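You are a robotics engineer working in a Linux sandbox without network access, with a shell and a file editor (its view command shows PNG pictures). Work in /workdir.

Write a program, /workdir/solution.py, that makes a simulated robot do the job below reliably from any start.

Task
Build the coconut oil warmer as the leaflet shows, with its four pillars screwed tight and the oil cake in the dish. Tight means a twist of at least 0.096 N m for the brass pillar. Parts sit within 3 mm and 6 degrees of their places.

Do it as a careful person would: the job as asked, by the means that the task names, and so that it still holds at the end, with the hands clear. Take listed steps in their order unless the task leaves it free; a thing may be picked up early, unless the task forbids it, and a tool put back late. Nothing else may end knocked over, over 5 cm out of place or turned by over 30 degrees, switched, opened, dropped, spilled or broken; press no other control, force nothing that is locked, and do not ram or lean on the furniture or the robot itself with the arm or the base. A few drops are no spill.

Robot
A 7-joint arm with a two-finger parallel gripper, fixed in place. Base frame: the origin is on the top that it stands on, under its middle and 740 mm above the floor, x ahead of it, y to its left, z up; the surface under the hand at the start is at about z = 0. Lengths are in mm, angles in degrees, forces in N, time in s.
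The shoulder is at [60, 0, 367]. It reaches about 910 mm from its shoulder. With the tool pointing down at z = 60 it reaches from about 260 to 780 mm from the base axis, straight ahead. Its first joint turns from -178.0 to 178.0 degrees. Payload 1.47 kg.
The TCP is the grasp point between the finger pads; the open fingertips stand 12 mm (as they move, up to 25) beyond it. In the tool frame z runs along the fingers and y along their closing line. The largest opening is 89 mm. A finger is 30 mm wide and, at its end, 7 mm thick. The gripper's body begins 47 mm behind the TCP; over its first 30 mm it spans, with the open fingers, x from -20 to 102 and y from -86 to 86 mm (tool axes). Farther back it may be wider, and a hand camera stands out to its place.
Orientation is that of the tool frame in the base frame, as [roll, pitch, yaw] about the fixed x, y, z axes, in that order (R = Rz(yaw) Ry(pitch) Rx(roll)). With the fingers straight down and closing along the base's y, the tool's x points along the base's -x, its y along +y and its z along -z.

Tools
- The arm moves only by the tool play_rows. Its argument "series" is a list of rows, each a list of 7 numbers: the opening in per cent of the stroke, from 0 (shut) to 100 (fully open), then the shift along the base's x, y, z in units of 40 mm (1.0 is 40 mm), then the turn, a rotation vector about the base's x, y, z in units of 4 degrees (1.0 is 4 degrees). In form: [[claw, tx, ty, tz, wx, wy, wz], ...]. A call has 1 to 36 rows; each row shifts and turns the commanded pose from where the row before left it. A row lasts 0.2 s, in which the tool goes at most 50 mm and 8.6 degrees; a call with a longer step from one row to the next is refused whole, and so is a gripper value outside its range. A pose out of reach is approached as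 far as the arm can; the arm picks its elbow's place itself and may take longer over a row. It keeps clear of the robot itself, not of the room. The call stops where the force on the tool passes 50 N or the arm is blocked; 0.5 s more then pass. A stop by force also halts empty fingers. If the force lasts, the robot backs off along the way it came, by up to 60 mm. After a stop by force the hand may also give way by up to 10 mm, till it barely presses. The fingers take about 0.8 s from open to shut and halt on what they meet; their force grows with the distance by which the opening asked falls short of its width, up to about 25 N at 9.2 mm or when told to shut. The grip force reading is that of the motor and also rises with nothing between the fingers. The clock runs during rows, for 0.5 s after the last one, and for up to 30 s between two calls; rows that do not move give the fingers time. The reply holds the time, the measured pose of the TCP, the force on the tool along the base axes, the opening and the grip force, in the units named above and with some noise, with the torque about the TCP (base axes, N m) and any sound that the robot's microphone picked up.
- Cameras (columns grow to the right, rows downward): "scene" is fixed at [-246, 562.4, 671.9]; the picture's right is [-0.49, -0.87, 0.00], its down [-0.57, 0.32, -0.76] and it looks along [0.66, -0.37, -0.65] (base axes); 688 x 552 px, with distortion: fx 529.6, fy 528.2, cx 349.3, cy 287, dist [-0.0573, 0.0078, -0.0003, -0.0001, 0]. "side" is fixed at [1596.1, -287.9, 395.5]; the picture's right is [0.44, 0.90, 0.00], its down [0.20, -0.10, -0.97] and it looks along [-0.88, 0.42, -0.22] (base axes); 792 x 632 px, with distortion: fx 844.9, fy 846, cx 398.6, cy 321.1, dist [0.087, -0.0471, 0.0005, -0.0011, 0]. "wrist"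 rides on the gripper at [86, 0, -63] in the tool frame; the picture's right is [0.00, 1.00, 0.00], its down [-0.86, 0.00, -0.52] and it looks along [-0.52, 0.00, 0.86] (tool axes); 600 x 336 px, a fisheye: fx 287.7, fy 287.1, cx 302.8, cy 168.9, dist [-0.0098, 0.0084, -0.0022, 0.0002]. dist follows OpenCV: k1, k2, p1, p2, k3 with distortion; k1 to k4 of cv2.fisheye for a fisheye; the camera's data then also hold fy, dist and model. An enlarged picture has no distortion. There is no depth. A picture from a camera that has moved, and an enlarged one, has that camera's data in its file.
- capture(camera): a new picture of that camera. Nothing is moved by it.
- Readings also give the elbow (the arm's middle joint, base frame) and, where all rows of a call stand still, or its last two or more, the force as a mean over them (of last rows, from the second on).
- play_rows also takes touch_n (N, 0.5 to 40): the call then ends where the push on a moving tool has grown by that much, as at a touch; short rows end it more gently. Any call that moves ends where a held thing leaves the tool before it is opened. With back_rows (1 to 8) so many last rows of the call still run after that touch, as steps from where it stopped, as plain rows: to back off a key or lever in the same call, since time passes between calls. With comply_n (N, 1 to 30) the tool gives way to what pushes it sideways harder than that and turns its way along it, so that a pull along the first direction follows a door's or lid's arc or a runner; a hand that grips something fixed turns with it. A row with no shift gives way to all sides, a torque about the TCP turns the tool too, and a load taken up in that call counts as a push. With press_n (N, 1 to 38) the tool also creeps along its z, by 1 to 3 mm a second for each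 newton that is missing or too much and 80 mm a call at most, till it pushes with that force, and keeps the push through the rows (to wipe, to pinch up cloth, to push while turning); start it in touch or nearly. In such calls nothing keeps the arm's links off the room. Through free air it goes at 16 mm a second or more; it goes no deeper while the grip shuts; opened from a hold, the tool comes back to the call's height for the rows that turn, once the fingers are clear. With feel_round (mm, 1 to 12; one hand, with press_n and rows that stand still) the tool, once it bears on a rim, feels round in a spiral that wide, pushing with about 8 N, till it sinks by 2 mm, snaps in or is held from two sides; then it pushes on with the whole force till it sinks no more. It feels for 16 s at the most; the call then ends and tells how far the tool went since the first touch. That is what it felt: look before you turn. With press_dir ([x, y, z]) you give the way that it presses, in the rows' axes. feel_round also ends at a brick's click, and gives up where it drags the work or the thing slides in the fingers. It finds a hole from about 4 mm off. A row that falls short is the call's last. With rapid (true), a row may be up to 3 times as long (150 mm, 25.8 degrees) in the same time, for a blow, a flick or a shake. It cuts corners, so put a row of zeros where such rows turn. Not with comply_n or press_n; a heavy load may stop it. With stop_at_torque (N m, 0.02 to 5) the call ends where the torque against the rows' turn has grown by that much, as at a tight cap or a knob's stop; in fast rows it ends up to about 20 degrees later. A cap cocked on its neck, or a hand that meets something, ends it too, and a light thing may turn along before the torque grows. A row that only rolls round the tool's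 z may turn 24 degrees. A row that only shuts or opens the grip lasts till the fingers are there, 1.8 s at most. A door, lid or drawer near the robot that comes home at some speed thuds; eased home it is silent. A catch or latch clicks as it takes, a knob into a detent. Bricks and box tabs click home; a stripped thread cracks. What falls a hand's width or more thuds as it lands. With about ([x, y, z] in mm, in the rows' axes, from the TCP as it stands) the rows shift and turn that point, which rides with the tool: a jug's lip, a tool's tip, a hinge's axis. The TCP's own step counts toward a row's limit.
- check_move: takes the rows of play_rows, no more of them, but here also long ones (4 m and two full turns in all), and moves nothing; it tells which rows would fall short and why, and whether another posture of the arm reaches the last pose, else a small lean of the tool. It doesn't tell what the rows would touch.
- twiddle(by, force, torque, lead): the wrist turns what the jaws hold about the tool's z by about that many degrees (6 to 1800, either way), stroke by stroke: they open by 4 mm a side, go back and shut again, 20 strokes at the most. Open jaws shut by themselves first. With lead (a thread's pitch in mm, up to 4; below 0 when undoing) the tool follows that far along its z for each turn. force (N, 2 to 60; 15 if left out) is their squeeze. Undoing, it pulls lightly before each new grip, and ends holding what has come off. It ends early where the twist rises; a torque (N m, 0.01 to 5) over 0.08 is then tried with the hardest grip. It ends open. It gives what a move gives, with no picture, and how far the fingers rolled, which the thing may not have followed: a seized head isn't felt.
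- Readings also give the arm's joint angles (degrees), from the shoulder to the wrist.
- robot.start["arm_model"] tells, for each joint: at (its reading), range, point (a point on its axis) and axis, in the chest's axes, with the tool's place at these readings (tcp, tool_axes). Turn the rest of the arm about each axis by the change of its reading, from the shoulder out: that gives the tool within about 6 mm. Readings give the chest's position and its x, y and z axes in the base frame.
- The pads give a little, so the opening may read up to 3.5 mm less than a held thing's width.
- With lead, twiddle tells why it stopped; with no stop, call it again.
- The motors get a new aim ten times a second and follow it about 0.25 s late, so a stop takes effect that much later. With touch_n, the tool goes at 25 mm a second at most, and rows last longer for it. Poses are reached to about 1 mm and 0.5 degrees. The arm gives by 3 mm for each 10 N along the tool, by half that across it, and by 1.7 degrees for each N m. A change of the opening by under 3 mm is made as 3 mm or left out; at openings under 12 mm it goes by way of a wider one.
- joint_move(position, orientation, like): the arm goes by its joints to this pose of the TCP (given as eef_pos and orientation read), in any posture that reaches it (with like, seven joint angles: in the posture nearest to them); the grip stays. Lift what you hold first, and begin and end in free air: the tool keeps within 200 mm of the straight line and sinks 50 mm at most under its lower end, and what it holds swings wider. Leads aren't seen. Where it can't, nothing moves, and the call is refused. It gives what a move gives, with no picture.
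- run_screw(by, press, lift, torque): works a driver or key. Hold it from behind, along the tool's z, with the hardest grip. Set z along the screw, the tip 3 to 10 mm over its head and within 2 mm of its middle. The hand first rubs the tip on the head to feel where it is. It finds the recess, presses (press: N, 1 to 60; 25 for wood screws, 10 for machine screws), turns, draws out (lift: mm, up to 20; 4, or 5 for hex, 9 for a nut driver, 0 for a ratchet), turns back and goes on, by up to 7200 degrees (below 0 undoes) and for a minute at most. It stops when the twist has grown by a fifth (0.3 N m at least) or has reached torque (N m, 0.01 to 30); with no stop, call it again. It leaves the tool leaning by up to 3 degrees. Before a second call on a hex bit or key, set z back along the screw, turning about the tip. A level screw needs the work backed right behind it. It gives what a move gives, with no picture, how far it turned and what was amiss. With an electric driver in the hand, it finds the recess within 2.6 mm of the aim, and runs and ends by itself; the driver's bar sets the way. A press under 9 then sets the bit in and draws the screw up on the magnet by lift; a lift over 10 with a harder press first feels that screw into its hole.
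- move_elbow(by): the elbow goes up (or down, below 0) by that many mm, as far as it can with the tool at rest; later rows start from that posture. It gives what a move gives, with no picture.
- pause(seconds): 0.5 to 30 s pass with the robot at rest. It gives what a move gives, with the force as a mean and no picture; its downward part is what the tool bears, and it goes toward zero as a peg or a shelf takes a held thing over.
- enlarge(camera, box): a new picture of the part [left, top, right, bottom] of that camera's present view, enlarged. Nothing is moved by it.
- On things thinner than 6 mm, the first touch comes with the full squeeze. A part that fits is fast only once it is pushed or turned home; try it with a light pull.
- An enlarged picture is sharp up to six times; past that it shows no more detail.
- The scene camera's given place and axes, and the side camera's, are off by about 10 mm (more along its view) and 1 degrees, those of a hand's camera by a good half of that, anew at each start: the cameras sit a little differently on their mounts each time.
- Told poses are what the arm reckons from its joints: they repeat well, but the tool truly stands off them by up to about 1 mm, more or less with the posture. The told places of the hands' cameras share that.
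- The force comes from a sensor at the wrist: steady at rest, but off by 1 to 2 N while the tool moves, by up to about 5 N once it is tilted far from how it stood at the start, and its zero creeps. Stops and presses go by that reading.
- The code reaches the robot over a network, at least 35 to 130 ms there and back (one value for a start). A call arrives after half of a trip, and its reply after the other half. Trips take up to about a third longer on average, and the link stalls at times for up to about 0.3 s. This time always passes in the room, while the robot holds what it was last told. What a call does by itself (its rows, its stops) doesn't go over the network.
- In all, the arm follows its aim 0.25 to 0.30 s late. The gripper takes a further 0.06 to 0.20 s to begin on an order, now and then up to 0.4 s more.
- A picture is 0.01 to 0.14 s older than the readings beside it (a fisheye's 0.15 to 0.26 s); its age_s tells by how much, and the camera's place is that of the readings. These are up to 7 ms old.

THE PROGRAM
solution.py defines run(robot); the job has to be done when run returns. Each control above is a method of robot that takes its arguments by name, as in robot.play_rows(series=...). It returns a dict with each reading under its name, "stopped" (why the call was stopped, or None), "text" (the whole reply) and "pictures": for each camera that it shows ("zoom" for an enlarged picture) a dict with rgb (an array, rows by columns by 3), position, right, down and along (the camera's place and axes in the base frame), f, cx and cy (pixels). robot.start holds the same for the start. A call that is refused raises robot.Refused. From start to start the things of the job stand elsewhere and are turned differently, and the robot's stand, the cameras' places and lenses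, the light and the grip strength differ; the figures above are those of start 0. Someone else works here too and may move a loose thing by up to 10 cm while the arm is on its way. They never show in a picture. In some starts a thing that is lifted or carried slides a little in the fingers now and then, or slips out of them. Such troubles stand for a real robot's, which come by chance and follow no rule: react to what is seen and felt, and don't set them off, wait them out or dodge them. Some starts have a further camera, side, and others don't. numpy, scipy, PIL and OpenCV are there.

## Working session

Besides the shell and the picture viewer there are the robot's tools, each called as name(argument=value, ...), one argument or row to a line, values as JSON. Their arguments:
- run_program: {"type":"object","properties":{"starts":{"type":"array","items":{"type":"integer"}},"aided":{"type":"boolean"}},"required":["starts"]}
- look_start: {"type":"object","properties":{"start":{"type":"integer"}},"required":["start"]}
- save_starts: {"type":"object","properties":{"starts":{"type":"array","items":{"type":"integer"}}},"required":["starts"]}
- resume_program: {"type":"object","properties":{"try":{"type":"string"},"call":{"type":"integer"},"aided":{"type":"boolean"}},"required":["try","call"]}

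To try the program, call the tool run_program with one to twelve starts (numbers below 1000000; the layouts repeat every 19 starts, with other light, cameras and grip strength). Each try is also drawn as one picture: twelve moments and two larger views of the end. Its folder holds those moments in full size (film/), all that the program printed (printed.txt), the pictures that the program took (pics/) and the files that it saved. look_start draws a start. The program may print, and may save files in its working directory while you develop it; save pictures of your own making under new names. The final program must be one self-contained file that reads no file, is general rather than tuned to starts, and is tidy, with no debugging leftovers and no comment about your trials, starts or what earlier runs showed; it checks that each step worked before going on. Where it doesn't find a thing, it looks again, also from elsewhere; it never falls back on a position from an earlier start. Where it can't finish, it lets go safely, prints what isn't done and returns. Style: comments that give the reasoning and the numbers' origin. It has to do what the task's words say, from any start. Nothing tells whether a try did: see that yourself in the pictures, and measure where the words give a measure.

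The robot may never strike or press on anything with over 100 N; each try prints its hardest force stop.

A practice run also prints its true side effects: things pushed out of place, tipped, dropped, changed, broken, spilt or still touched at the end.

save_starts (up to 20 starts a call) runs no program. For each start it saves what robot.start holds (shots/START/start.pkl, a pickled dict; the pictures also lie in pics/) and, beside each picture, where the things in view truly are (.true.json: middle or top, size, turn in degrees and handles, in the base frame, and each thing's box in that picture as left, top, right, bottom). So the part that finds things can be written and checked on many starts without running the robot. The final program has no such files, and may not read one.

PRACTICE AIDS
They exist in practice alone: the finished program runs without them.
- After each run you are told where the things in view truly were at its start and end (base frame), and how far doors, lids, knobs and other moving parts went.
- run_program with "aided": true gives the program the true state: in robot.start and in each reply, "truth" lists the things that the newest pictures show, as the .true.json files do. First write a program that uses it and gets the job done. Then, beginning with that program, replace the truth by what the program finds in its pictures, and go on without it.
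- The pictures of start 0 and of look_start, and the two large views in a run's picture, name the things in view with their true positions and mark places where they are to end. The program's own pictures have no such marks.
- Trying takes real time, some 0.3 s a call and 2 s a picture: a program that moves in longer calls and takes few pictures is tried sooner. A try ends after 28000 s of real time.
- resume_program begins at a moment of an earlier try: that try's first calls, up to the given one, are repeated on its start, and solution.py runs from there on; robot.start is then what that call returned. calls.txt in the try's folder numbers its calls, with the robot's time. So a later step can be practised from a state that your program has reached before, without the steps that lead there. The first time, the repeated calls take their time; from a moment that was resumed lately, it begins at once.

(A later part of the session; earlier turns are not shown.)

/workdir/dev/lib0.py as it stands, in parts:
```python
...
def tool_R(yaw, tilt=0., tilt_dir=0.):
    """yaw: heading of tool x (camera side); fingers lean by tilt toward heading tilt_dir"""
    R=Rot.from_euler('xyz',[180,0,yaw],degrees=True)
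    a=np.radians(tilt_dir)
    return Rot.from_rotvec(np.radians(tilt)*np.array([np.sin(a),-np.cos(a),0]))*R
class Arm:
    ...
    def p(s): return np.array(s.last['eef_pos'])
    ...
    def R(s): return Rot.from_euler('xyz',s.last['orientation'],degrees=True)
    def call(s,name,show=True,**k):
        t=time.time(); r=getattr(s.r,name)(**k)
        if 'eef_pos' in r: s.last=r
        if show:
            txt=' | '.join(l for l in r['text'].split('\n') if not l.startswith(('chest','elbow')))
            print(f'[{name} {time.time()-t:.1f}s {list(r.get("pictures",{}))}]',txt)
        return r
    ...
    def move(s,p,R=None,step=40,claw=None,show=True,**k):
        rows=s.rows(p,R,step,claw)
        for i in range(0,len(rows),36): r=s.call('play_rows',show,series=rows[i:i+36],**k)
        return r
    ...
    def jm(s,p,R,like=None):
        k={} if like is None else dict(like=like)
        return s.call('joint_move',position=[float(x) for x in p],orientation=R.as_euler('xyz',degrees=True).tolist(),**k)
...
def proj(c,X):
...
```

```bash
cd /workdir; d=$(ls -d runs/* | tail -1); cat $d/printed.txt; ls $d/pics
```

```text
[enlarge 1.7s ['zoom']] 4.34 times; it has an f, cx and cy of its own
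[enlarge 1.2s ['zoom']] 5.87 times; it has an f, cx and cy of its own
[enlarge 1.1s ['zoom']] 9.63 times; it has an f, cx and cy of its own
[enlarge 1.1s ['zoom']] 6.97 times; it has an f, cx and cy of its own
[enlarge 1.1s ['zoom']] 8.25 times; it has an f, cx and cy of its own
[enlarge 1.1s ['zoom']] 5.27 times; it has an f, cx and cy of its own
[enlarge 1.0s ['zoom']] 7.98 times; it has an f, cx and cy of its own
[enlarge 1.1s ['zoom']] 9.92 times; it has an f, cx and cy of its own
[joint_move 3.1s []] t: 4.7 | eef_pos: [519.9, -0.5, 200.1] | orientation: [-179.8, 0.2, -26.2] | wrist_force: [0.1, 0.3, -0.4] | torque: [-0.03, 0.02, 0.0] | width: 88.8 | gripper_force: 0.0 | joint angles: [2.7, 8.8, -2.8, 128.9, 1.0, 42.4, 25.3]
[enlarge 1.3s ['zoom']] 2.56 times; it has an f, cx and cy of its own
[play_rows 1.2s []] t: 6.6 | eef_pos: [519.9, -0.3, 200.0] | orientation: [-179.8, 0.2, -26.1] | wrist_force: [0.2, -0.2, -0.3] | mean force: [0.04, -0.01, -0.34] | torque: [0.04, 0.02, 0.0] | width: 0.0 | gripper_force: 19.8 | joint angles: [2.7, 8.8, -2.8, 128.9, 1.0, 42.4, 25.2] | joints allow a turn about the tool's z of: [150.0, -200.0]
[enlarge 1.7s ['zoom']] 4.22 times; it has an f, cx and cy of its own
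[play_rows 0.9s []] t: 8.1 | eef_pos: [519.9, -0.3, 200.0] | orientation: [-179.8, 0.2, -26.1] | wrist_force: [0.2, 0.0, -0.2] | mean force: [0.04, -0.02, -0.26] | torque: [0.01, 0.03, 0.0] | width: 44.4 | gripper_force: 0.0 | joint angles: [2.7, 8.9, -2.8, 128.9, 1.0, 42.4, 25.2] | joints allow a turn about the tool's z of: [150.0, -200.0]
[enlarge 1.3s ['zoom']] 4.22 times; it has an f, cx and cy of its own
[play_rows 1.1s []] t: 9.6 | eef_pos: [519.8, -0.3, 199.9] | orientation: [-179.8, 0.2, -26.1] | wrist_force: [-0.1, -0.2, -0.2] | mean force: [0.03, 0.02, -0.28] | torque: [0.04, -0.01, 0.0] | width: 88.8 | gripper_force: 0.0 | joint angles: [2.7, 8.9, -2.8, 128.9, 1.0, 42.4, 25.2] | joints allow a turn about the tool's z of: [150.0, -200.0]
[enlarge 1.3s ['zoom']] 4.22 times; it has an f, cx and cy of its own
[play_rows 2.4s []] t: 12.7 | eef_pos: [520.3, 0.2, 199.7] | orientation: [179.9, -0.1, 64.3] | wrist_force: [0.2, -0.2, -0.2] | torque: [0.03, 0.02, 0.01] | width: 88.8 | gripper_force: 0.0 | joint angles: [-4.5, 8.8, 4.6, 129.1, -0.9, 42.0, -63.6] | joints allow a turn about the tool's z of: [240.0, -110.0]
[enlarge 2.0s ['zoom']] 2.56 times; it has an f, cx and cy of its own
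[play_rows 1.7s []] t: 14.6 | eef_pos: [520.0, 0.2, 199.4] | orientation: [180.0, -0.1, 64.2] | wrist_force: [0.1, -0.3, 0.1] | mean force: [0.0, -0.11, -0.12] | torque: [0.04, 0.01, 0.01] | width: 0.0 | gripper_force: 20.3 | joint angles: [-4.5, 8.9, 4.6, 129.1, -0.9, 42.0, -63.5] | joints allow a turn about the tool's z of: [240.0, -110.0]
[enlarge 1.5s ['zoom']] 4.22 times; it has an f, cx and cy of its own
[play_rows 1.9s []] t: 17.0 | eef_pos: [520.0, 0.2, 200.9] | orientation: [-180.0, -0.1, 0.0] | wrist_force: [0.1, -0.2, -0.2] | torque: [0.04, 0.01, 0.0] | width: 88.8 | gripper_force: 0.1 | joint angles: [0.6, 8.6, -0.6, 129.1, 0.2, 42.2, -0.1] | joints allow a turn about the tool's z of: [180.0, -180.0]
[260, 0, 60]
[check_move 0.2s []] every row is in reach
[230, 0, 30]
[check_move 0.9s []] every row is in reach
[190, 0, 30]
[check_move 1.0s []] would fall short: row 1 (row 1: the arm would meet the robot's body; short by 12.0 mm and 0.0 degrees; no clear posture reaches the last pose from here; it does with the tool turned by [-11.0, 11.0, 0.0] degrees about the base axes)
[190, 0, 30]
[check_move 0.2s []] every row is in reach
[190, 0, 30]
[check_move 0.2s []] every row is in reach
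[780, 0, 30]
[check_move 0.2s []] every row is in reach
[890, 0, 30]
[check_move 0.2s []] every row is in reach
[890, 0, 30]
[check_move 0.2s []] every row is in reach
[move_elbow 1.5s []] t: 19.3 | eef_pos: [520.1, -0.3, 201.0] | orientation: [-180.0, -0.2, 0.1] | wrist_force: [0.3, -0.6, -0.1] | torque: [0.08, 0.05, 0.0] | width: 88.8 | gripper_force: 0.1 | joint angles: [-63.9, 20.5, 65.6, 128.0, -26.3, 46.2, 19.1]
[pause 1.6s []] t: 20.3 | eef_pos: [519.9, 0.0, 200.7] | orientation: [-180.0, -0.1, 0.1] | wrist_force: [0.2, -0.5, 0.2] | mean force: [0.23, -0.4, 0.17] | torque: [0.08, 0.03, -0.01] | width: 88.8 | gripper_force: 0.0 | joint angles: [-63.8, 20.5, 65.5, 128.0, -26.2, 46.2, 19.0]
{'stopped': <class 'NoneType'>, 'text': <class 'str'>, 't': <class 'float'>, 'eef_pos': <class 'list'>, 'orientation': <class 'list'>, 'wrist_force': <class 'list'>, 'mean force': <class 'list'>, 'torque': <class 'list'>, 'width': <class 'float'>, 'gripper_force': <class 'float'>, 'joint angles': <class 'list'>, 'elbow': <class 'list'>, 'chest position': <class 'list'>, 'chest axes': <class 'list'>, 'pictures': <class 'dict'>}
000_scene.json
000_scene.png
000_side.json
000_side.png
000_wrist.json
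000_wrist.png
001_zoom.json
001_zoom.png
002_zoom.json
002_zoom.png
003_zoom.json
003_zoom.png
004_zoom.json
004_zoom.png
005_zoom.json
005_zoom.png
006_zoom.json
006_zoom.png
007_zoom.json
007_zoom.png
008_zoom.json
008_zoom.png
010_zoom.json
010_zoom.png
013_zoom.json
013_zoom.png
015_zoom.json
015_zoom.png
017_zoom.json
017_zoom.png
020_zoom.json
020_zoom.png
022_zoom.json
022_zoom.png
```

```bash
cd /workdir; cat > dev/mont.py <<'EOF'
import sys, cv2, numpy as np
def mont(files,out,cols=4,w=500):
    ims=[]
    for f in files:
        im=cv2.imread(f) if isinstance(f,str) else f
        im=cv2.resize(im,(w,int(im.shape[0]*w/im.shape[1])),interpolation=cv2.INTER_AREA if im.shape[1]>w else cv2.INTER_CUBIC)
        if isinstance(f,str): cv2.putText(im,f.split('/')[-1][:-4],(4,16),0,.5,(0,0,255),1)
        ims.append(im)
    h=max(i.shape[0] for i in ims)
    ims=[np.pad(i,((0,h-i.shape[0]),(0,0),(0,0))) for i in ims]
    while len(ims)%cols: ims.append(np.zeros_like(ims[0]))
    cv2.imwrite(out,np.vstack([np.hstack(ims[i:i+cols]) for i in range(0,len(ims),cols)]))
if __name__=='__main__':
    mont(sys.argv[4:],sys.argv[1],int(sys.argv[2]),int(sys.argv[3]))
EOF
d=runs/004_start0/pics; python3 dev/mont.py v/a.png 3 660 $d/00[1-8]_zoom.png; python3 dev/mont.py v/b.png 3 660 $d/0[12]?_zoom.png
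```

```text
(no output)
```

View /workdir/v/a.png

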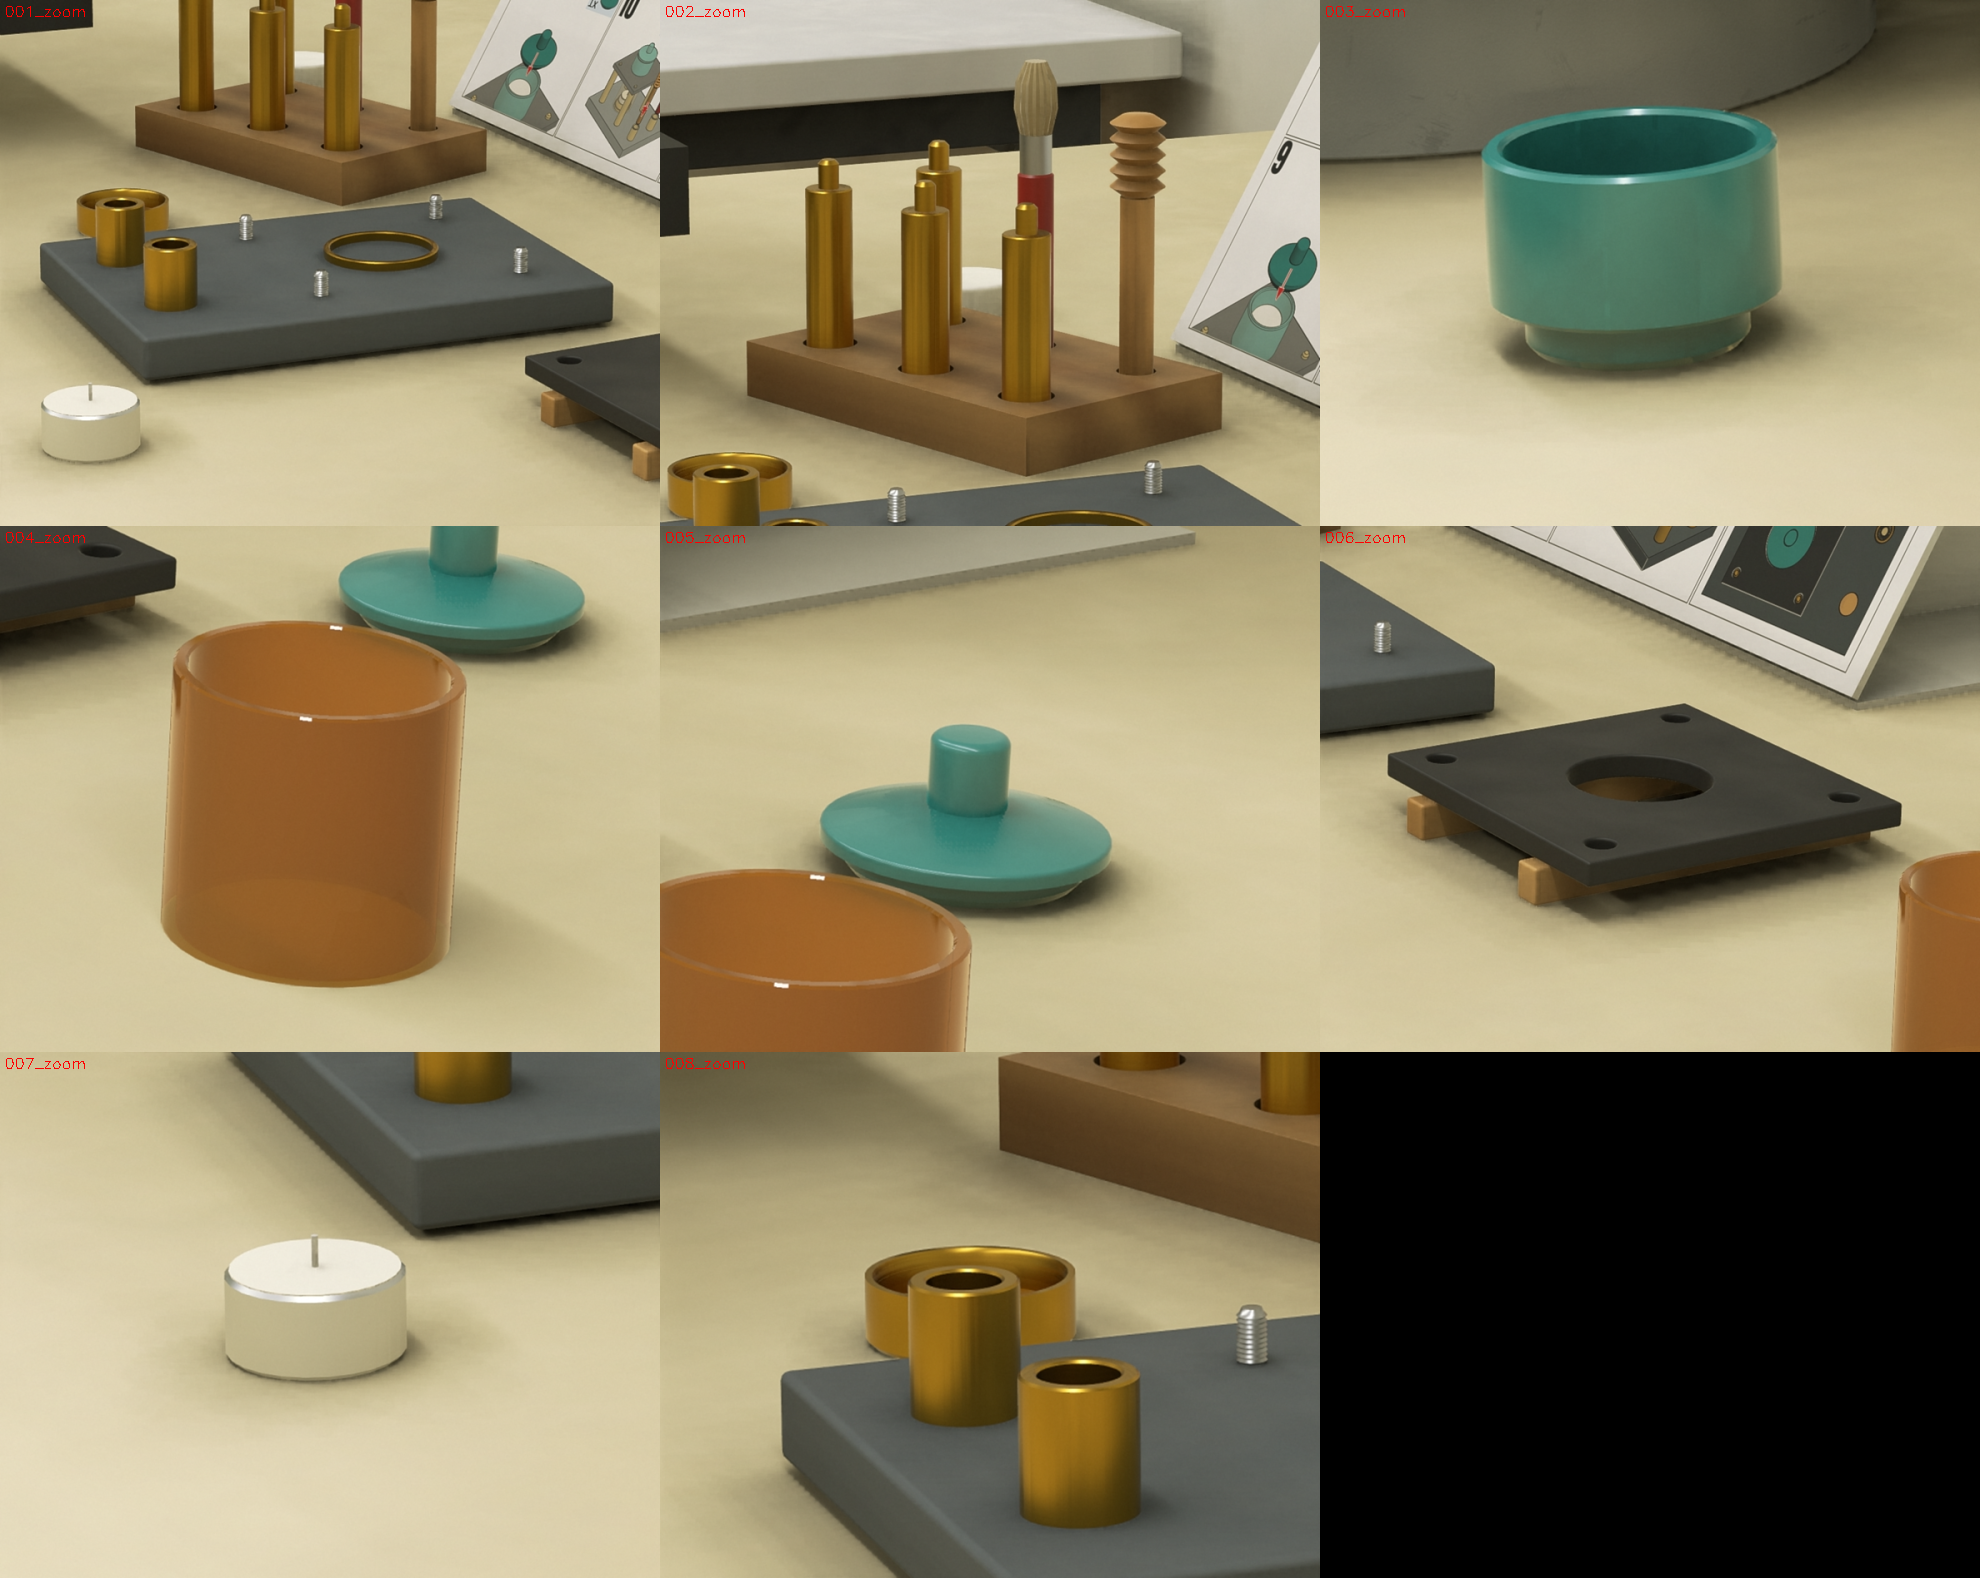

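View /workdir/v/b.png

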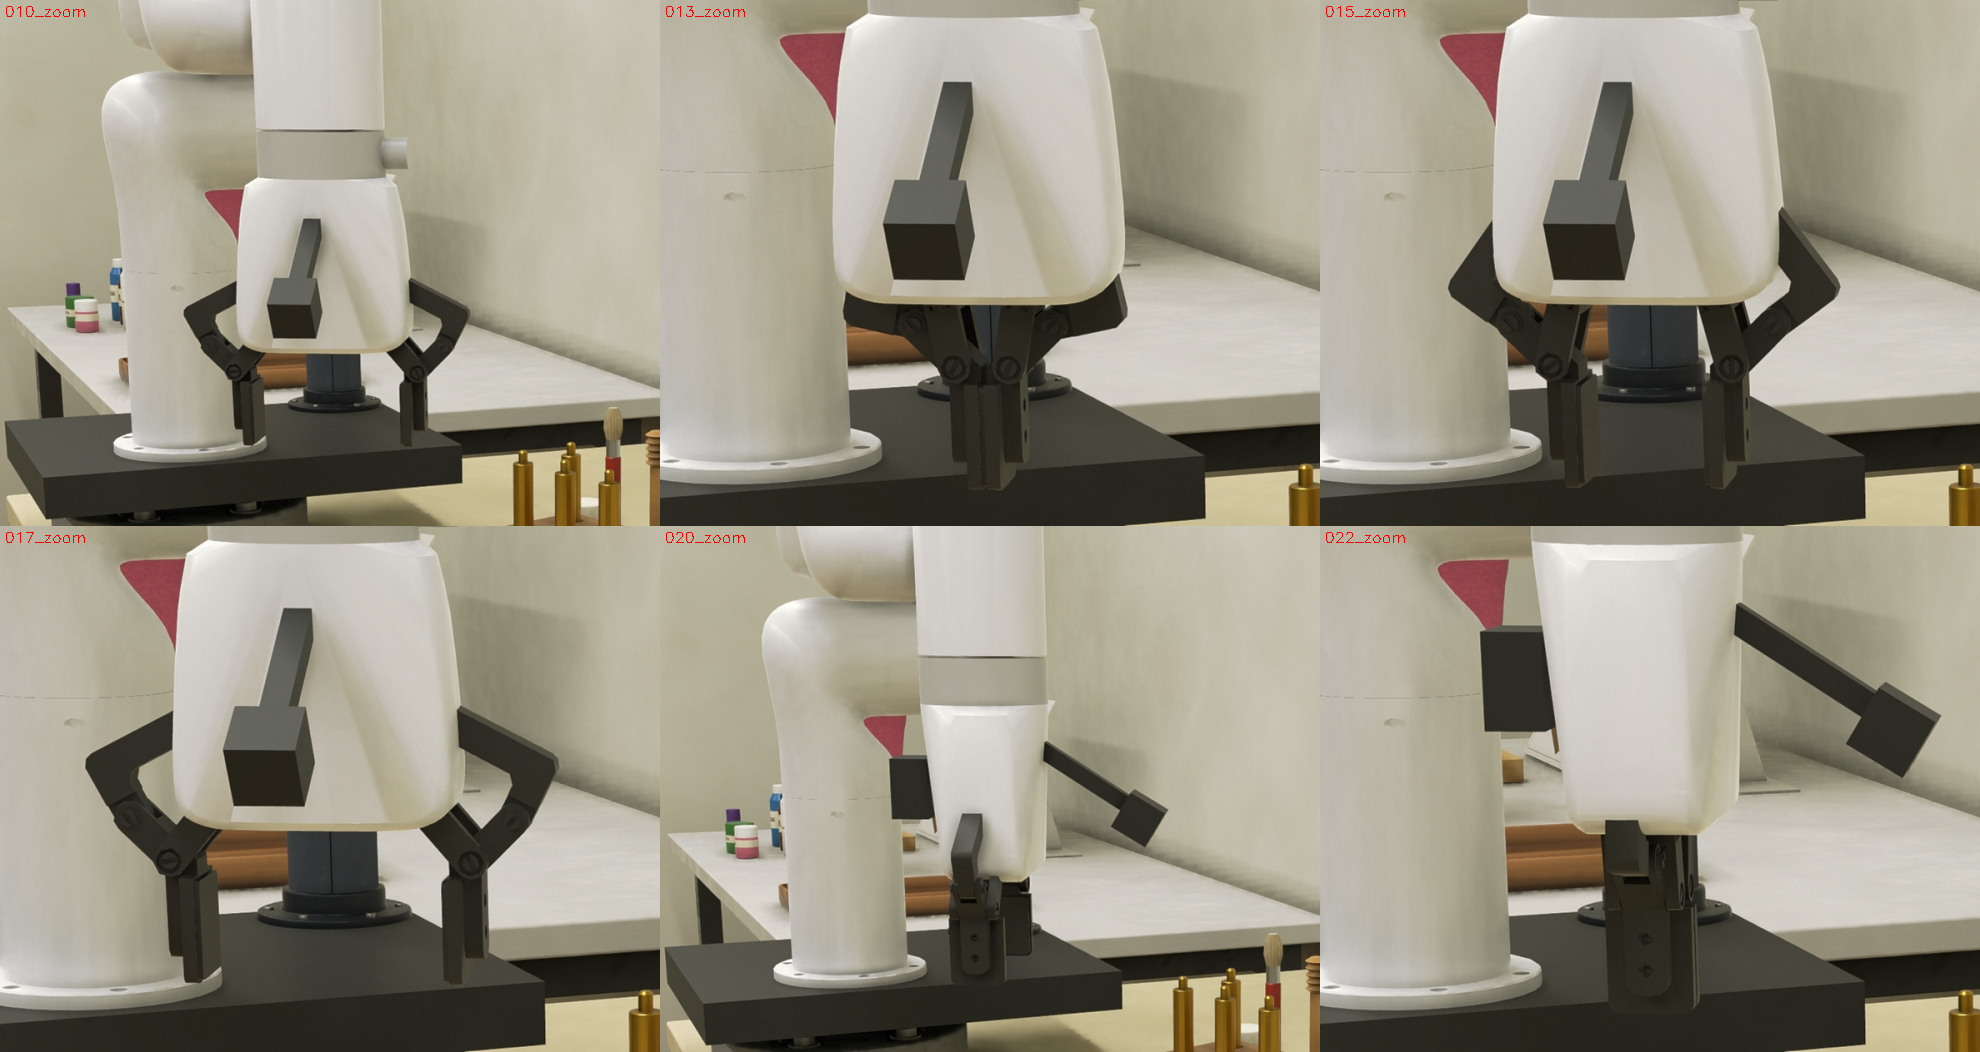

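```bash
cd /workdir; cat > dev/e2.py <<'EOF'
def run(robot):
    a=Arm(robot); D=[]
    W=robot.start['pictures']['wrist']; R0=a.R; Ct=R0.inv().apply(W['position']-a.p); Ca=R0.inv().apply([W['right'],W['down'],W['along']])
    def zoom(name,X,size):
        time.sleep(.4)
        c=dict(W); c['position']=a.p+a.R.apply(Ct); c['right'],c['down'],c['along']=a.R.apply(Ca)
        u=proj(c,np.array([X],float))[0]; d=np.linalg.norm(np.array(X)-c['position']); h=size/2*c['f']/d
        box=[float(max(u[0]-h,0)),float(max(u[1]-h,0)),float(min(u[0]+h,600)),float(min(u[1]+h,336))]
        r=a.call('enlarge',False,camera='wrist',box=box); z=r['pictures']['zoom']
        D.append(dict(name=name,pic=z,box=box,last={k:v for k,v in a.last.items() if k!='pictures'},keys=list(r)))
    a.jm([425,219,250],tool_R(0),like=[27,10,0,120,0,50,26])
    for yaw,z in ((0,150),(90,150),(160,170),(90,260),(0,260),(-90,260),(-90,150)):
        a.move([425,219,z],tool_R(yaw),show=False); zoom('base',[425,219,16],240)
        if z==150: zoom('ring',[426,244,16],130)
    for name,X,yaws,z,sz in (('tealight',[553,68,9],(-60,60),100,70),('dish',[268,-6,21],(60,-60),130,90),('cup',[275,182,7],(0,100),130,70),('rack',[189,314,60],(90,0),230,220),('cake',[43,372,9],(30,150),170,70),('plate',[632,302,16],(100,0,-90),130,180),('lid',[707,434,15],(-60,60),110,90)):
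        a.move([a.p[0],a.p[1],300],show=False)
        a.move([X[0],X[1],300],tool_R(yaws[0]),show=False)
        for yaw in yaws:
            a.move([X[0],X[1],z],tool_R(yaw),show=False); zoom(name,X,sz)
    a.move([a.p[0],a.p[1],200],show=False)
    for yaw in (20,-70):
        a.move([800,275,150],tool_R(yaw,30,20),show=False); zoom('chimney',[842,289,28],110)
    pickle.dump(D,open('geo.pkl','wb')); print(D[0]['keys'],Ct,Ca)
EOF
cat dev/lib0.py dev/e2.py > solution.py
```

```text
(no output)
```

run_program(
  starts=[0],
)

```text
start 0: the program ran to its end; ended at 104 s after 67 calls; force stops 0; side effects: none; picture: runs/005_start0/film.png
truly, at the start (base frame, mm): slate base middle [425.0, 219.0, 23.0], turned -92.0 degrees; candle cup middle [275.0, 182.0, 7.0], turned 93.0 degrees; tealight middle [553.0, 68.0, 9.0], turned 138.0 degrees; glass chimney middle [842.0, 289.0, 28.0], turned 140.0 degrees; top plate middle [632.0, 302.0, 16.0], turned 3.0 degrees; teal dish middle [268.0, -6.0, 21.0], turned 129.0 degrees; coconut oil cake middle [43.0, 372.0, 9.0], turned -141.0 degrees; teal lid middle [707.0, 434.0, 15.0], turned -36.0 degrees; round brush middle [180.0, 341.0, 69.0], turned 19.0 degrees; oil dipper middle [233.0, 359.0, 63.0], turned 19.0 degrees; brass pillar middle [144.0, 270.0, 50.0], turned 19.0 degrees; brass pillar middle [197.0, 288.0, 50.0], turned 19.0 degrees; brass pillar middle [251.0, 306.0, 50.0], turned 19.0 degrees; brass pillar middle [127.0, 323.0, 50.0], turned 19.0 degrees; plate rest middle [632.0, 302.0, 6.0], turned 3.0 degrees; leaflet middle [336.0, 528.0, 133.0], turned 2.0 degrees
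truly, at the end (base frame, mm): slate base middle [425.0, 219.0, 23.0], turned -92.0 degrees; candle cup middle [275.0, 182.0, 7.0], turned 93.0 degrees; tealight middle [553.0, 68.0, 9.0], turned 138.0 degrees; glass chimney middle [842.0, 289.0, 28.0], turned 140.0 degrees; top plate middle [632.0, 302.0, 16.0], turned 3.0 degrees; teal dish middle [268.0, -6.0, 21.0], turned 129.0 degrees; coconut oil cake middle [43.0, 372.0, 9.0], turned -141.0 degrees; teal lid middle [707.0, 434.0, 15.0], turned -36.0 degrees; round brush middle [180.0, 341.0, 69.0], turned 19.0 degrees; oil dipper middle [233.0, 359.0, 63.0], turned 19.0 degrees; brass pillar middle [144.0, 270.0, 50.0], turned 19.0 degrees; brass pillar middle [197.0, 288.0, 50.0], turned 19.0 degrees; brass pillar middle [251.0, 306.0, 50.0], turned 19.0 degrees; brass pillar middle [127.0, 323.0, 50.0], turned 19.0 degrees; plate rest middle [632.0, 302.0, 6.0], turned 3.0 degrees
[joint_move 4.3s []] t: 4.3 | eef_pos: [424.9, 219.3, 249.6] | orientation: [179.9, -0.2, 0.1] | wrist_force: [0.1, -0.3, 0.1] | torque: [0.05, 0.01, 0.0] | width: 88.8 | gripper_force: 0.0 | joint angles: [29.3, -2.5, 1.7, 133.4, -0.1, 49.0, 31.1]
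['stopped', 'text', '1.44 times; it has an f, cx and cy of its own', 'pictures'] [ 87.1   0.5 -63.3] [[-0.    1.    0.  ]
 [-0.86 -0.   -0.52]
 [-0.52 -0.    0.86]]
```

```bash
cd /workdir; d=$(ls -d runs/* | tail -1); ls $d; python3 dev/mont.py v/a.png 6 330 $d/pics/*zoom.png
```

```text
calls.txt
film
film.png
geo.pkl
pics
printed.txt
solution.py
```

View /workdir/v/a.png

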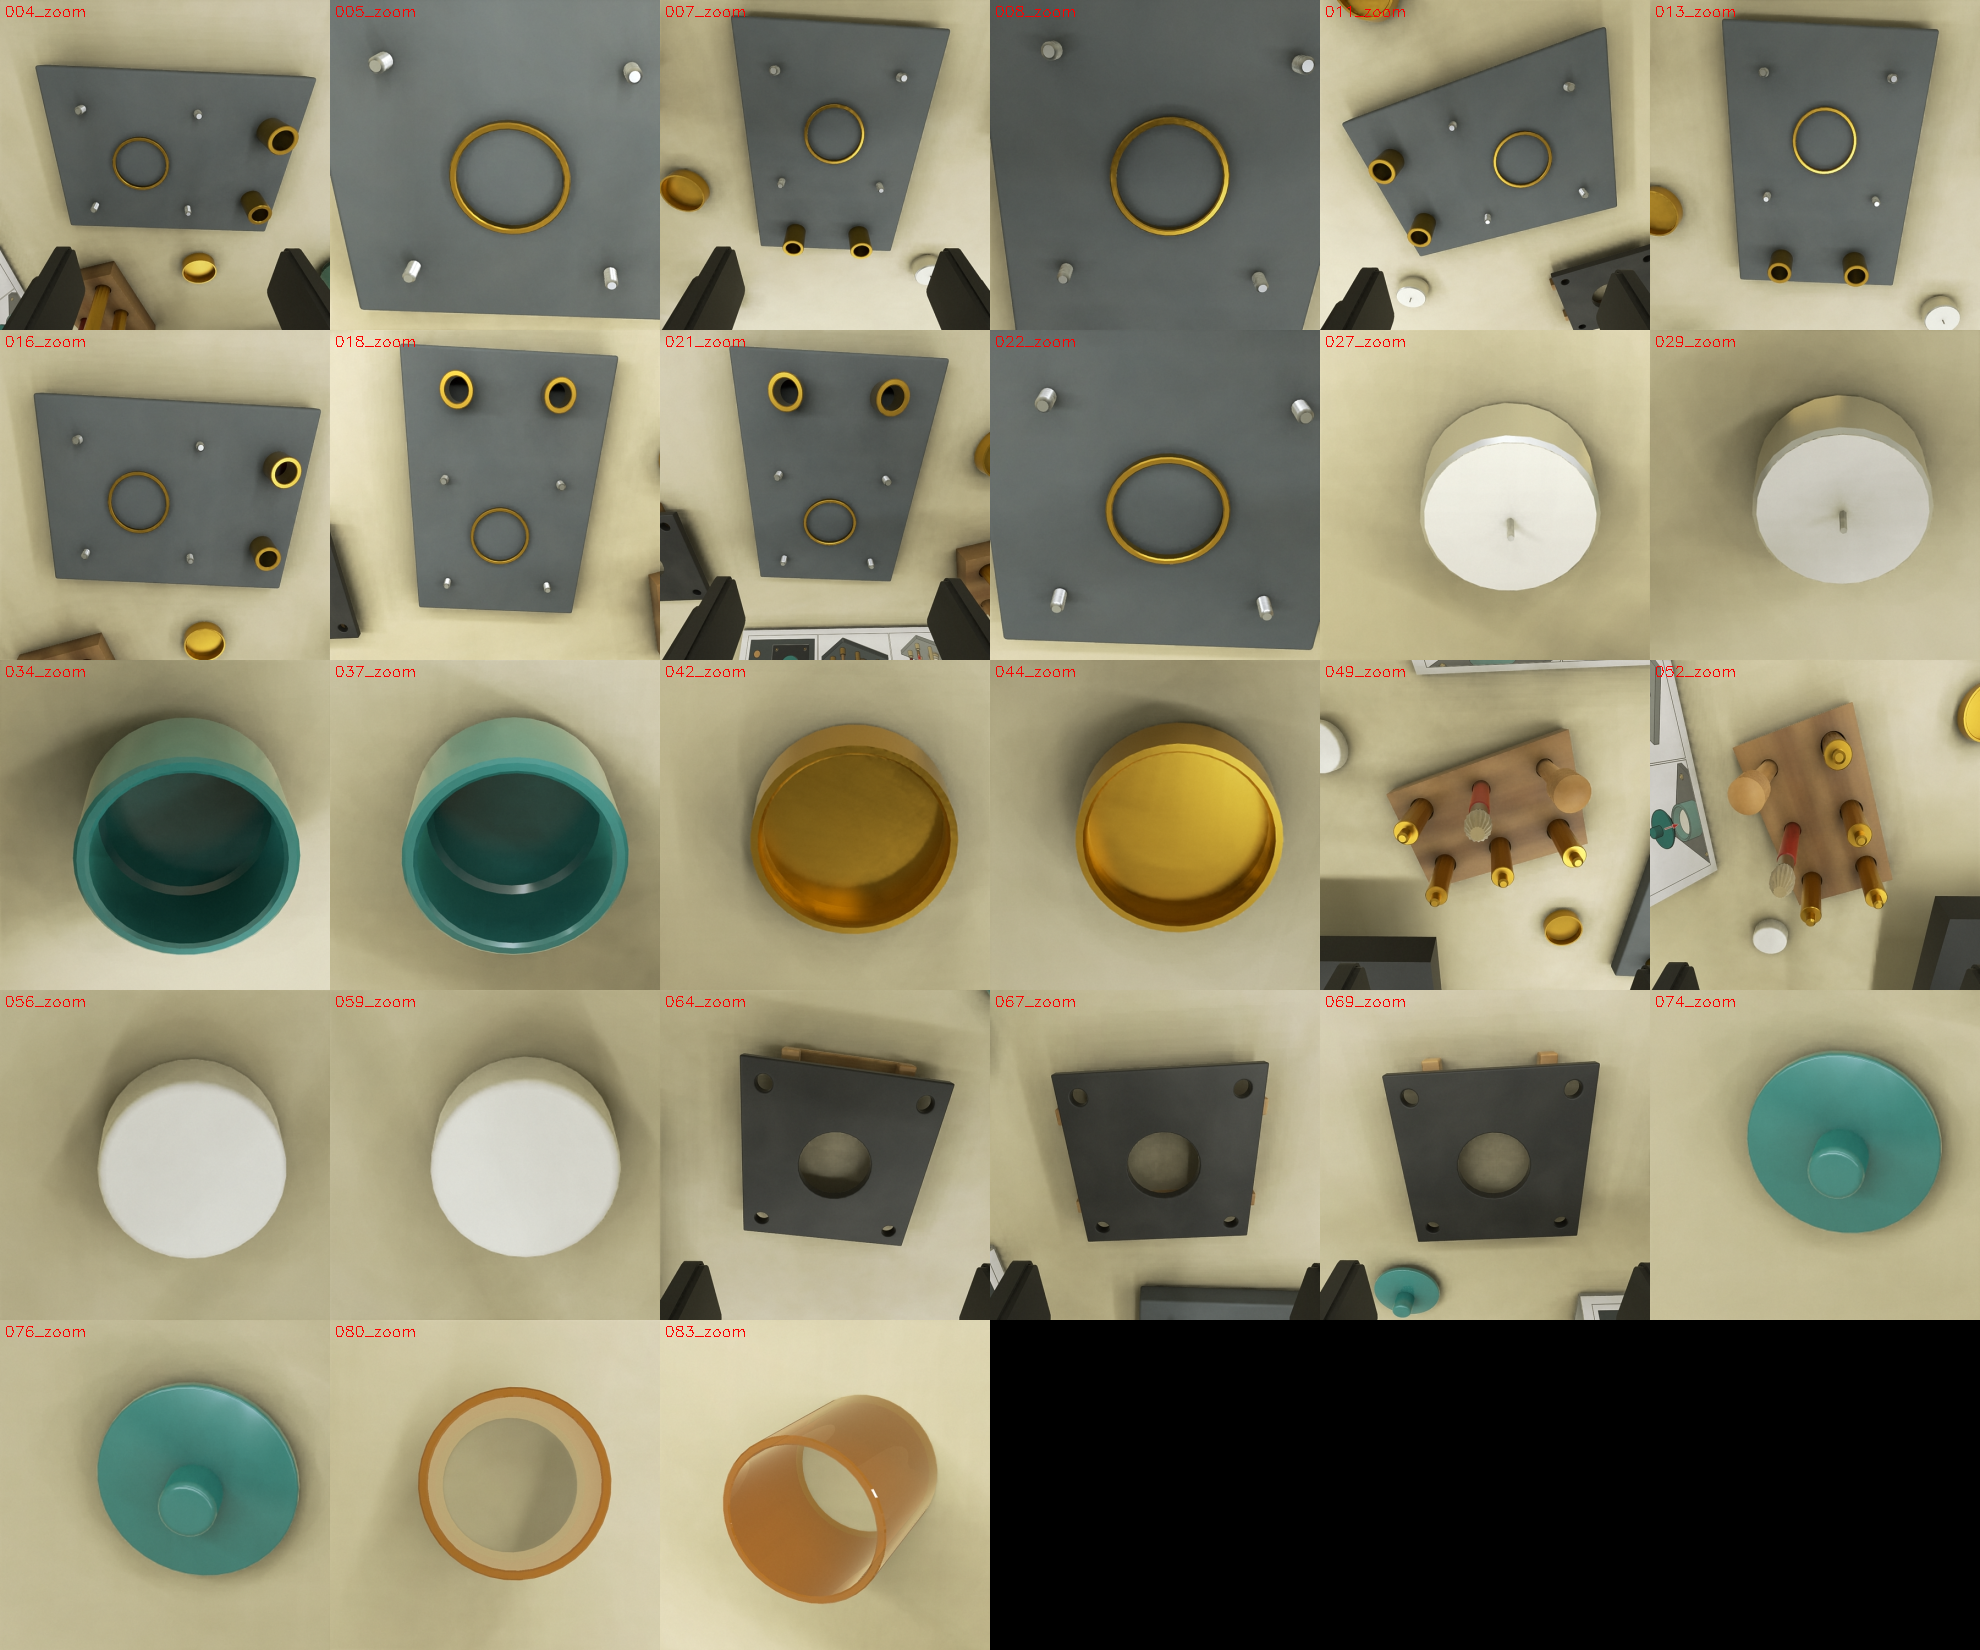

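```bash
cd /workdir; cat > dev/geo.py <<'EOF'
import numpy as np, cv2, pickle, sys
from scipy.optimize import least_squares
from scipy.spatial.transform import Rotation as Rot
from scipy.ndimage import map_coordinates
sys.path.insert(0,'/workdir/dev'); from mont import mont
np.set_printoptions(precision=2,suppress=True,linewidth=170)
def cam(p,cal):
    A=np.array([p['right'],p['down'],p['along']]); U,_,V=np.linalg.svd(A); A=U@V
    return p['position']+cal[:3]@A, Rot.from_rotvec(np.radians(cal[3:6])).as_matrix()@A
def proj(p,cal,X):
    C,A=cam(p,cal); v=(X-C)@A.T
    return v[:,:2]/v[:,2:]*p['f']*(1+(cal[6]/100 if len(cal)>6 else 0))+[p['cx'],p['cy']]
def circ(x,y,z,r,a): return np.stack([x+r*np.cos(a),y+r*np.sin(a),z+0*a],1), np.stack([-np.sin(a),np.cos(a),0*a],1)
def full(x,y,z,r,n=48): return circ(x,y,z,r,np.linspace(0,2*np.pi,n,endpoint=False))
def arc(x,y,z,r,C,far=False,n=20,span=65):
    a=np.arctan2(C[1]-y,C[0]-x)+np.pi*far; return circ(x,y,z,r,a+np.radians(np.linspace(-span,span,n)))
def line(a,b,n=24):
    a,b=np.array(a,float),np.array(b,float); t=np.linspace(.06,.94,n)[:,None]; return a+(b-a)*t, np.tile((b-a)/np.linalg.norm(b-a),(n,1))
def sides(x,y,z0,z1,r,C,n=6):
    d=np.hypot(C[0]-x,C[1]-y); a=np.arctan2(C[1]-y,C[0]-x); o=np.arccos(min(1,r/d))
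    return [line([x+r*np.cos(b),y+r*np.sin(b),z0],[x+r*np.cos(b),y+r*np.sin(b),z1],n) for b in (a+o,a-o)]
def search(p,cal,P,T,W):
    u=proj(p,cal,P); t=proj(p,cal,P+.1*T)-u; t/=np.linalg.norm(t,axis=1,keepdims=True); n=t[:,::-1]*[1,-1]
    s=np.arange(-W-1,W+1.01,.5); im=p.setdefault('sm',cv2.GaussianBlur(p['rgb'].astype(np.float32),(0,0),.7))
    q=(u[:,None]+s[None,:,None]*n[:,None]).astype(np.float32)
    pr=sum(cv2.remap(im,(q+k*t[:,None]).astype(np.float32),None,cv2.INTER_LINEAR,borderMode=cv2.BORDER_REPLICATE) for k in (-1.5,0,1.5))/3
    g=np.linalg.norm(pr[:,2:]-pr[:,:-2],axis=2); s=s[1:-1]
    pk=(g[:,1:-1]>=g[:,2:])&(g[:,1:-1]>g[:,:-2]); sc=np.sqrt(g[:,1:-1])*pk*np.exp(-.5*(s[1:-1]/W*1.2)**2)
    i=sc.argmax(1)+1; k=np.arange(len(i)); a,b,c=g[k,i-1],g[k,i],g[k,i+1]
    o=s[i]+.25*(a-c)/np.minimum(a-2*b+c,-1e-6); ok=(b>2.5)&(sc.max(1)>0)&(u>3).all(1)&(u<np.array(p['rgb'].shape[1::-1])-4).all(1)
    return u+o[:,None]*n,n,ok
def fit(pics,model,x0,cal,freecal=False,Ws=(14,10,6,4,3,2),out=None,fix=()):
    names=[k for k in x0 if k not in fix]; x=np.array([x0[k] for k in names]+(list(cal) if freecal else []),float)
    def un(x): return {**x0,**dict(zip(names,x))},(x[len(names):] if freecal else cal)
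    def pts(p,d,c):
        m=model(d,cam(p,cal)[0]); return np.vstack([a for a,b in m]),np.vstack([b for a,b in m])
    for W in Ws:
        d,c=un(x); obs=[search(p,c,*pts(p,d,c),W) for p in pics]
        def res(x):
            d,c=un(x); return np.concatenate([((proj(p,c,pts(p,d,c)[0])-u)*n).sum(1)[ok] for p,(u,n,ok) in zip(pics,obs)])
        r=least_squares(lambda y:np.r_[res(y),.02*(y-x)],x,loss='cauchy',f_scale=max(.4,W/5)); x=r.x
    d,c=un(x); print({k:round(float(v),2) for k,v in d.items()},c,'med',np.median(abs(r.fun)).round(2))
    if out:
        ims=[]
        for p in pics:
            im=cv2.resize(p['rgb'][...,::-1],None,fx=2,fy=2,interpolation=cv2.INTER_CUBIC)
            for u in proj(p,c,pts(p,d,c)[0]): cv2.circle(im,(int((u[0]*2+.5)*16),int((u[1]*2+.5)*16)),24,(255,0,255),-1,cv2.LINE_AA,4)
            ims.append(im)
        out.extend(ims)
    return d,c
def place(m,d):
    R=Rot.from_euler('z',d.get('yaw',0),degrees=True).as_matrix(); return [(a@R.T+[d['x'],d['y'],0],b@R.T) for a,b in m]
def local(C,d): return Rot.from_euler('z',-d.get('yaw',0),degrees=True).apply(C-[d['x'],d['y'],0])
EOF
cat > dev/g1.py <<'EOF'
from geo import *
D=pickle.load(open('../runs/005_start0/geo.pkl','rb'))
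P=lambda *n:[d['pic'] for d in D if d['name'] in n]
def base(d,C):
    C=local(C,d); a,b,h=d['a'],d['b'],d['h']; m=[]
    for p,q in (((a,b),(-a,b)),((-a,b),(-a,-b)),((-a,-b),(a,-b)),((a,-b),(a,b))):
        nrm=np.array([q[1]-p[1],p[0]-q[0]]); z=h if nrm@(C[:2]-p)<0 else d['z0']
        m.append(line([*p,z],[*q,z]))
    if d['st']>0:
        m+= [arc(d['rx'],0,d['rz'],d['ro'],C,True,span=80),arc(d['rx'],0,d['rz'],d['ri'],C,span=70)]
        for s in (1,-1): m+=[full(d['sx'],s*d['sy'],d['sz'],d['si'],16),arc(d['sx'],s*d['sy'],d['sz'],d['so'],C,True,10)]
    if d['st']>1:
        for s in (1,-1):
            for t in (1,-1): m+=sides(d['rx']+s*d['px'],t*d['py'],h+2,h+8,d['pr'],C,4)
    return place(m,d)
x0=dict(x=425,y=219,yaw=-92,a=105,b=75,h=16,z0=1,st=0,rx=-25,rz=19,ro=25,ri=22.5,sx=82,sy=40,sz=46,si=7,so=10.5,px=48,py=48,pr=3)
out=[None]
d,c=fit(P('base'),base,x0,np.zeros(6),True,Ws=(30,20,14,10,6,3,2),fix=[k for k in x0 if k not in('x','y','yaw','h')])
d['st']=2
d,c=fit(P('base')[:6],base,d,c,False,Ws=(1,),fix=[k for k in x0 if k not in('x',)],out=out)
mont(out[1:],'../v/a.png',3,660)
pickle.dump((d,c),open('base0.pkl','wb'))
EOF
cd dev; python3 g1.py
```

```text
{'x': 424.68, 'y': 218.91, 'yaw': -91.43, 'a': 105.0, 'b': 75.0, 'h': 15.98, 'z0': 1.0, 'st': 0.0, 'rx': -25.0, 'rz': 19.0, 'ro': 25.0, 'ri': 22.5, 'sx': 82.0, 'sy': 40.0, 'sz': 46.0, 'si': 7.0, 'so': 10.5, 'px': 48.0, 'py': 48.0, 'pr': 3.0} [-5.67 -0.92  5.26 -0.28 -0.32  1.15] med 0.16
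{'x': 424.68, 'y': 218.91, 'yaw': -91.43, 'a': 105.0, 'b': 75.0, 'h': 15.98, 'z0': 1.0, 'st': 2.0, 'rx': -25.0, 'rz': 19.0, 'ro': 25.0, 'ri': 22.5, 'sx': 82.0, 'sy': 40.0, 'sz': 46.0, 'si': 7.0, 'so': 10.5, 'px': 48.0, 'py': 48.0, 'pr': 3.0} [-5.67 -0.92  5.26 -0.28 -0.32  1.15] med 0.26
```

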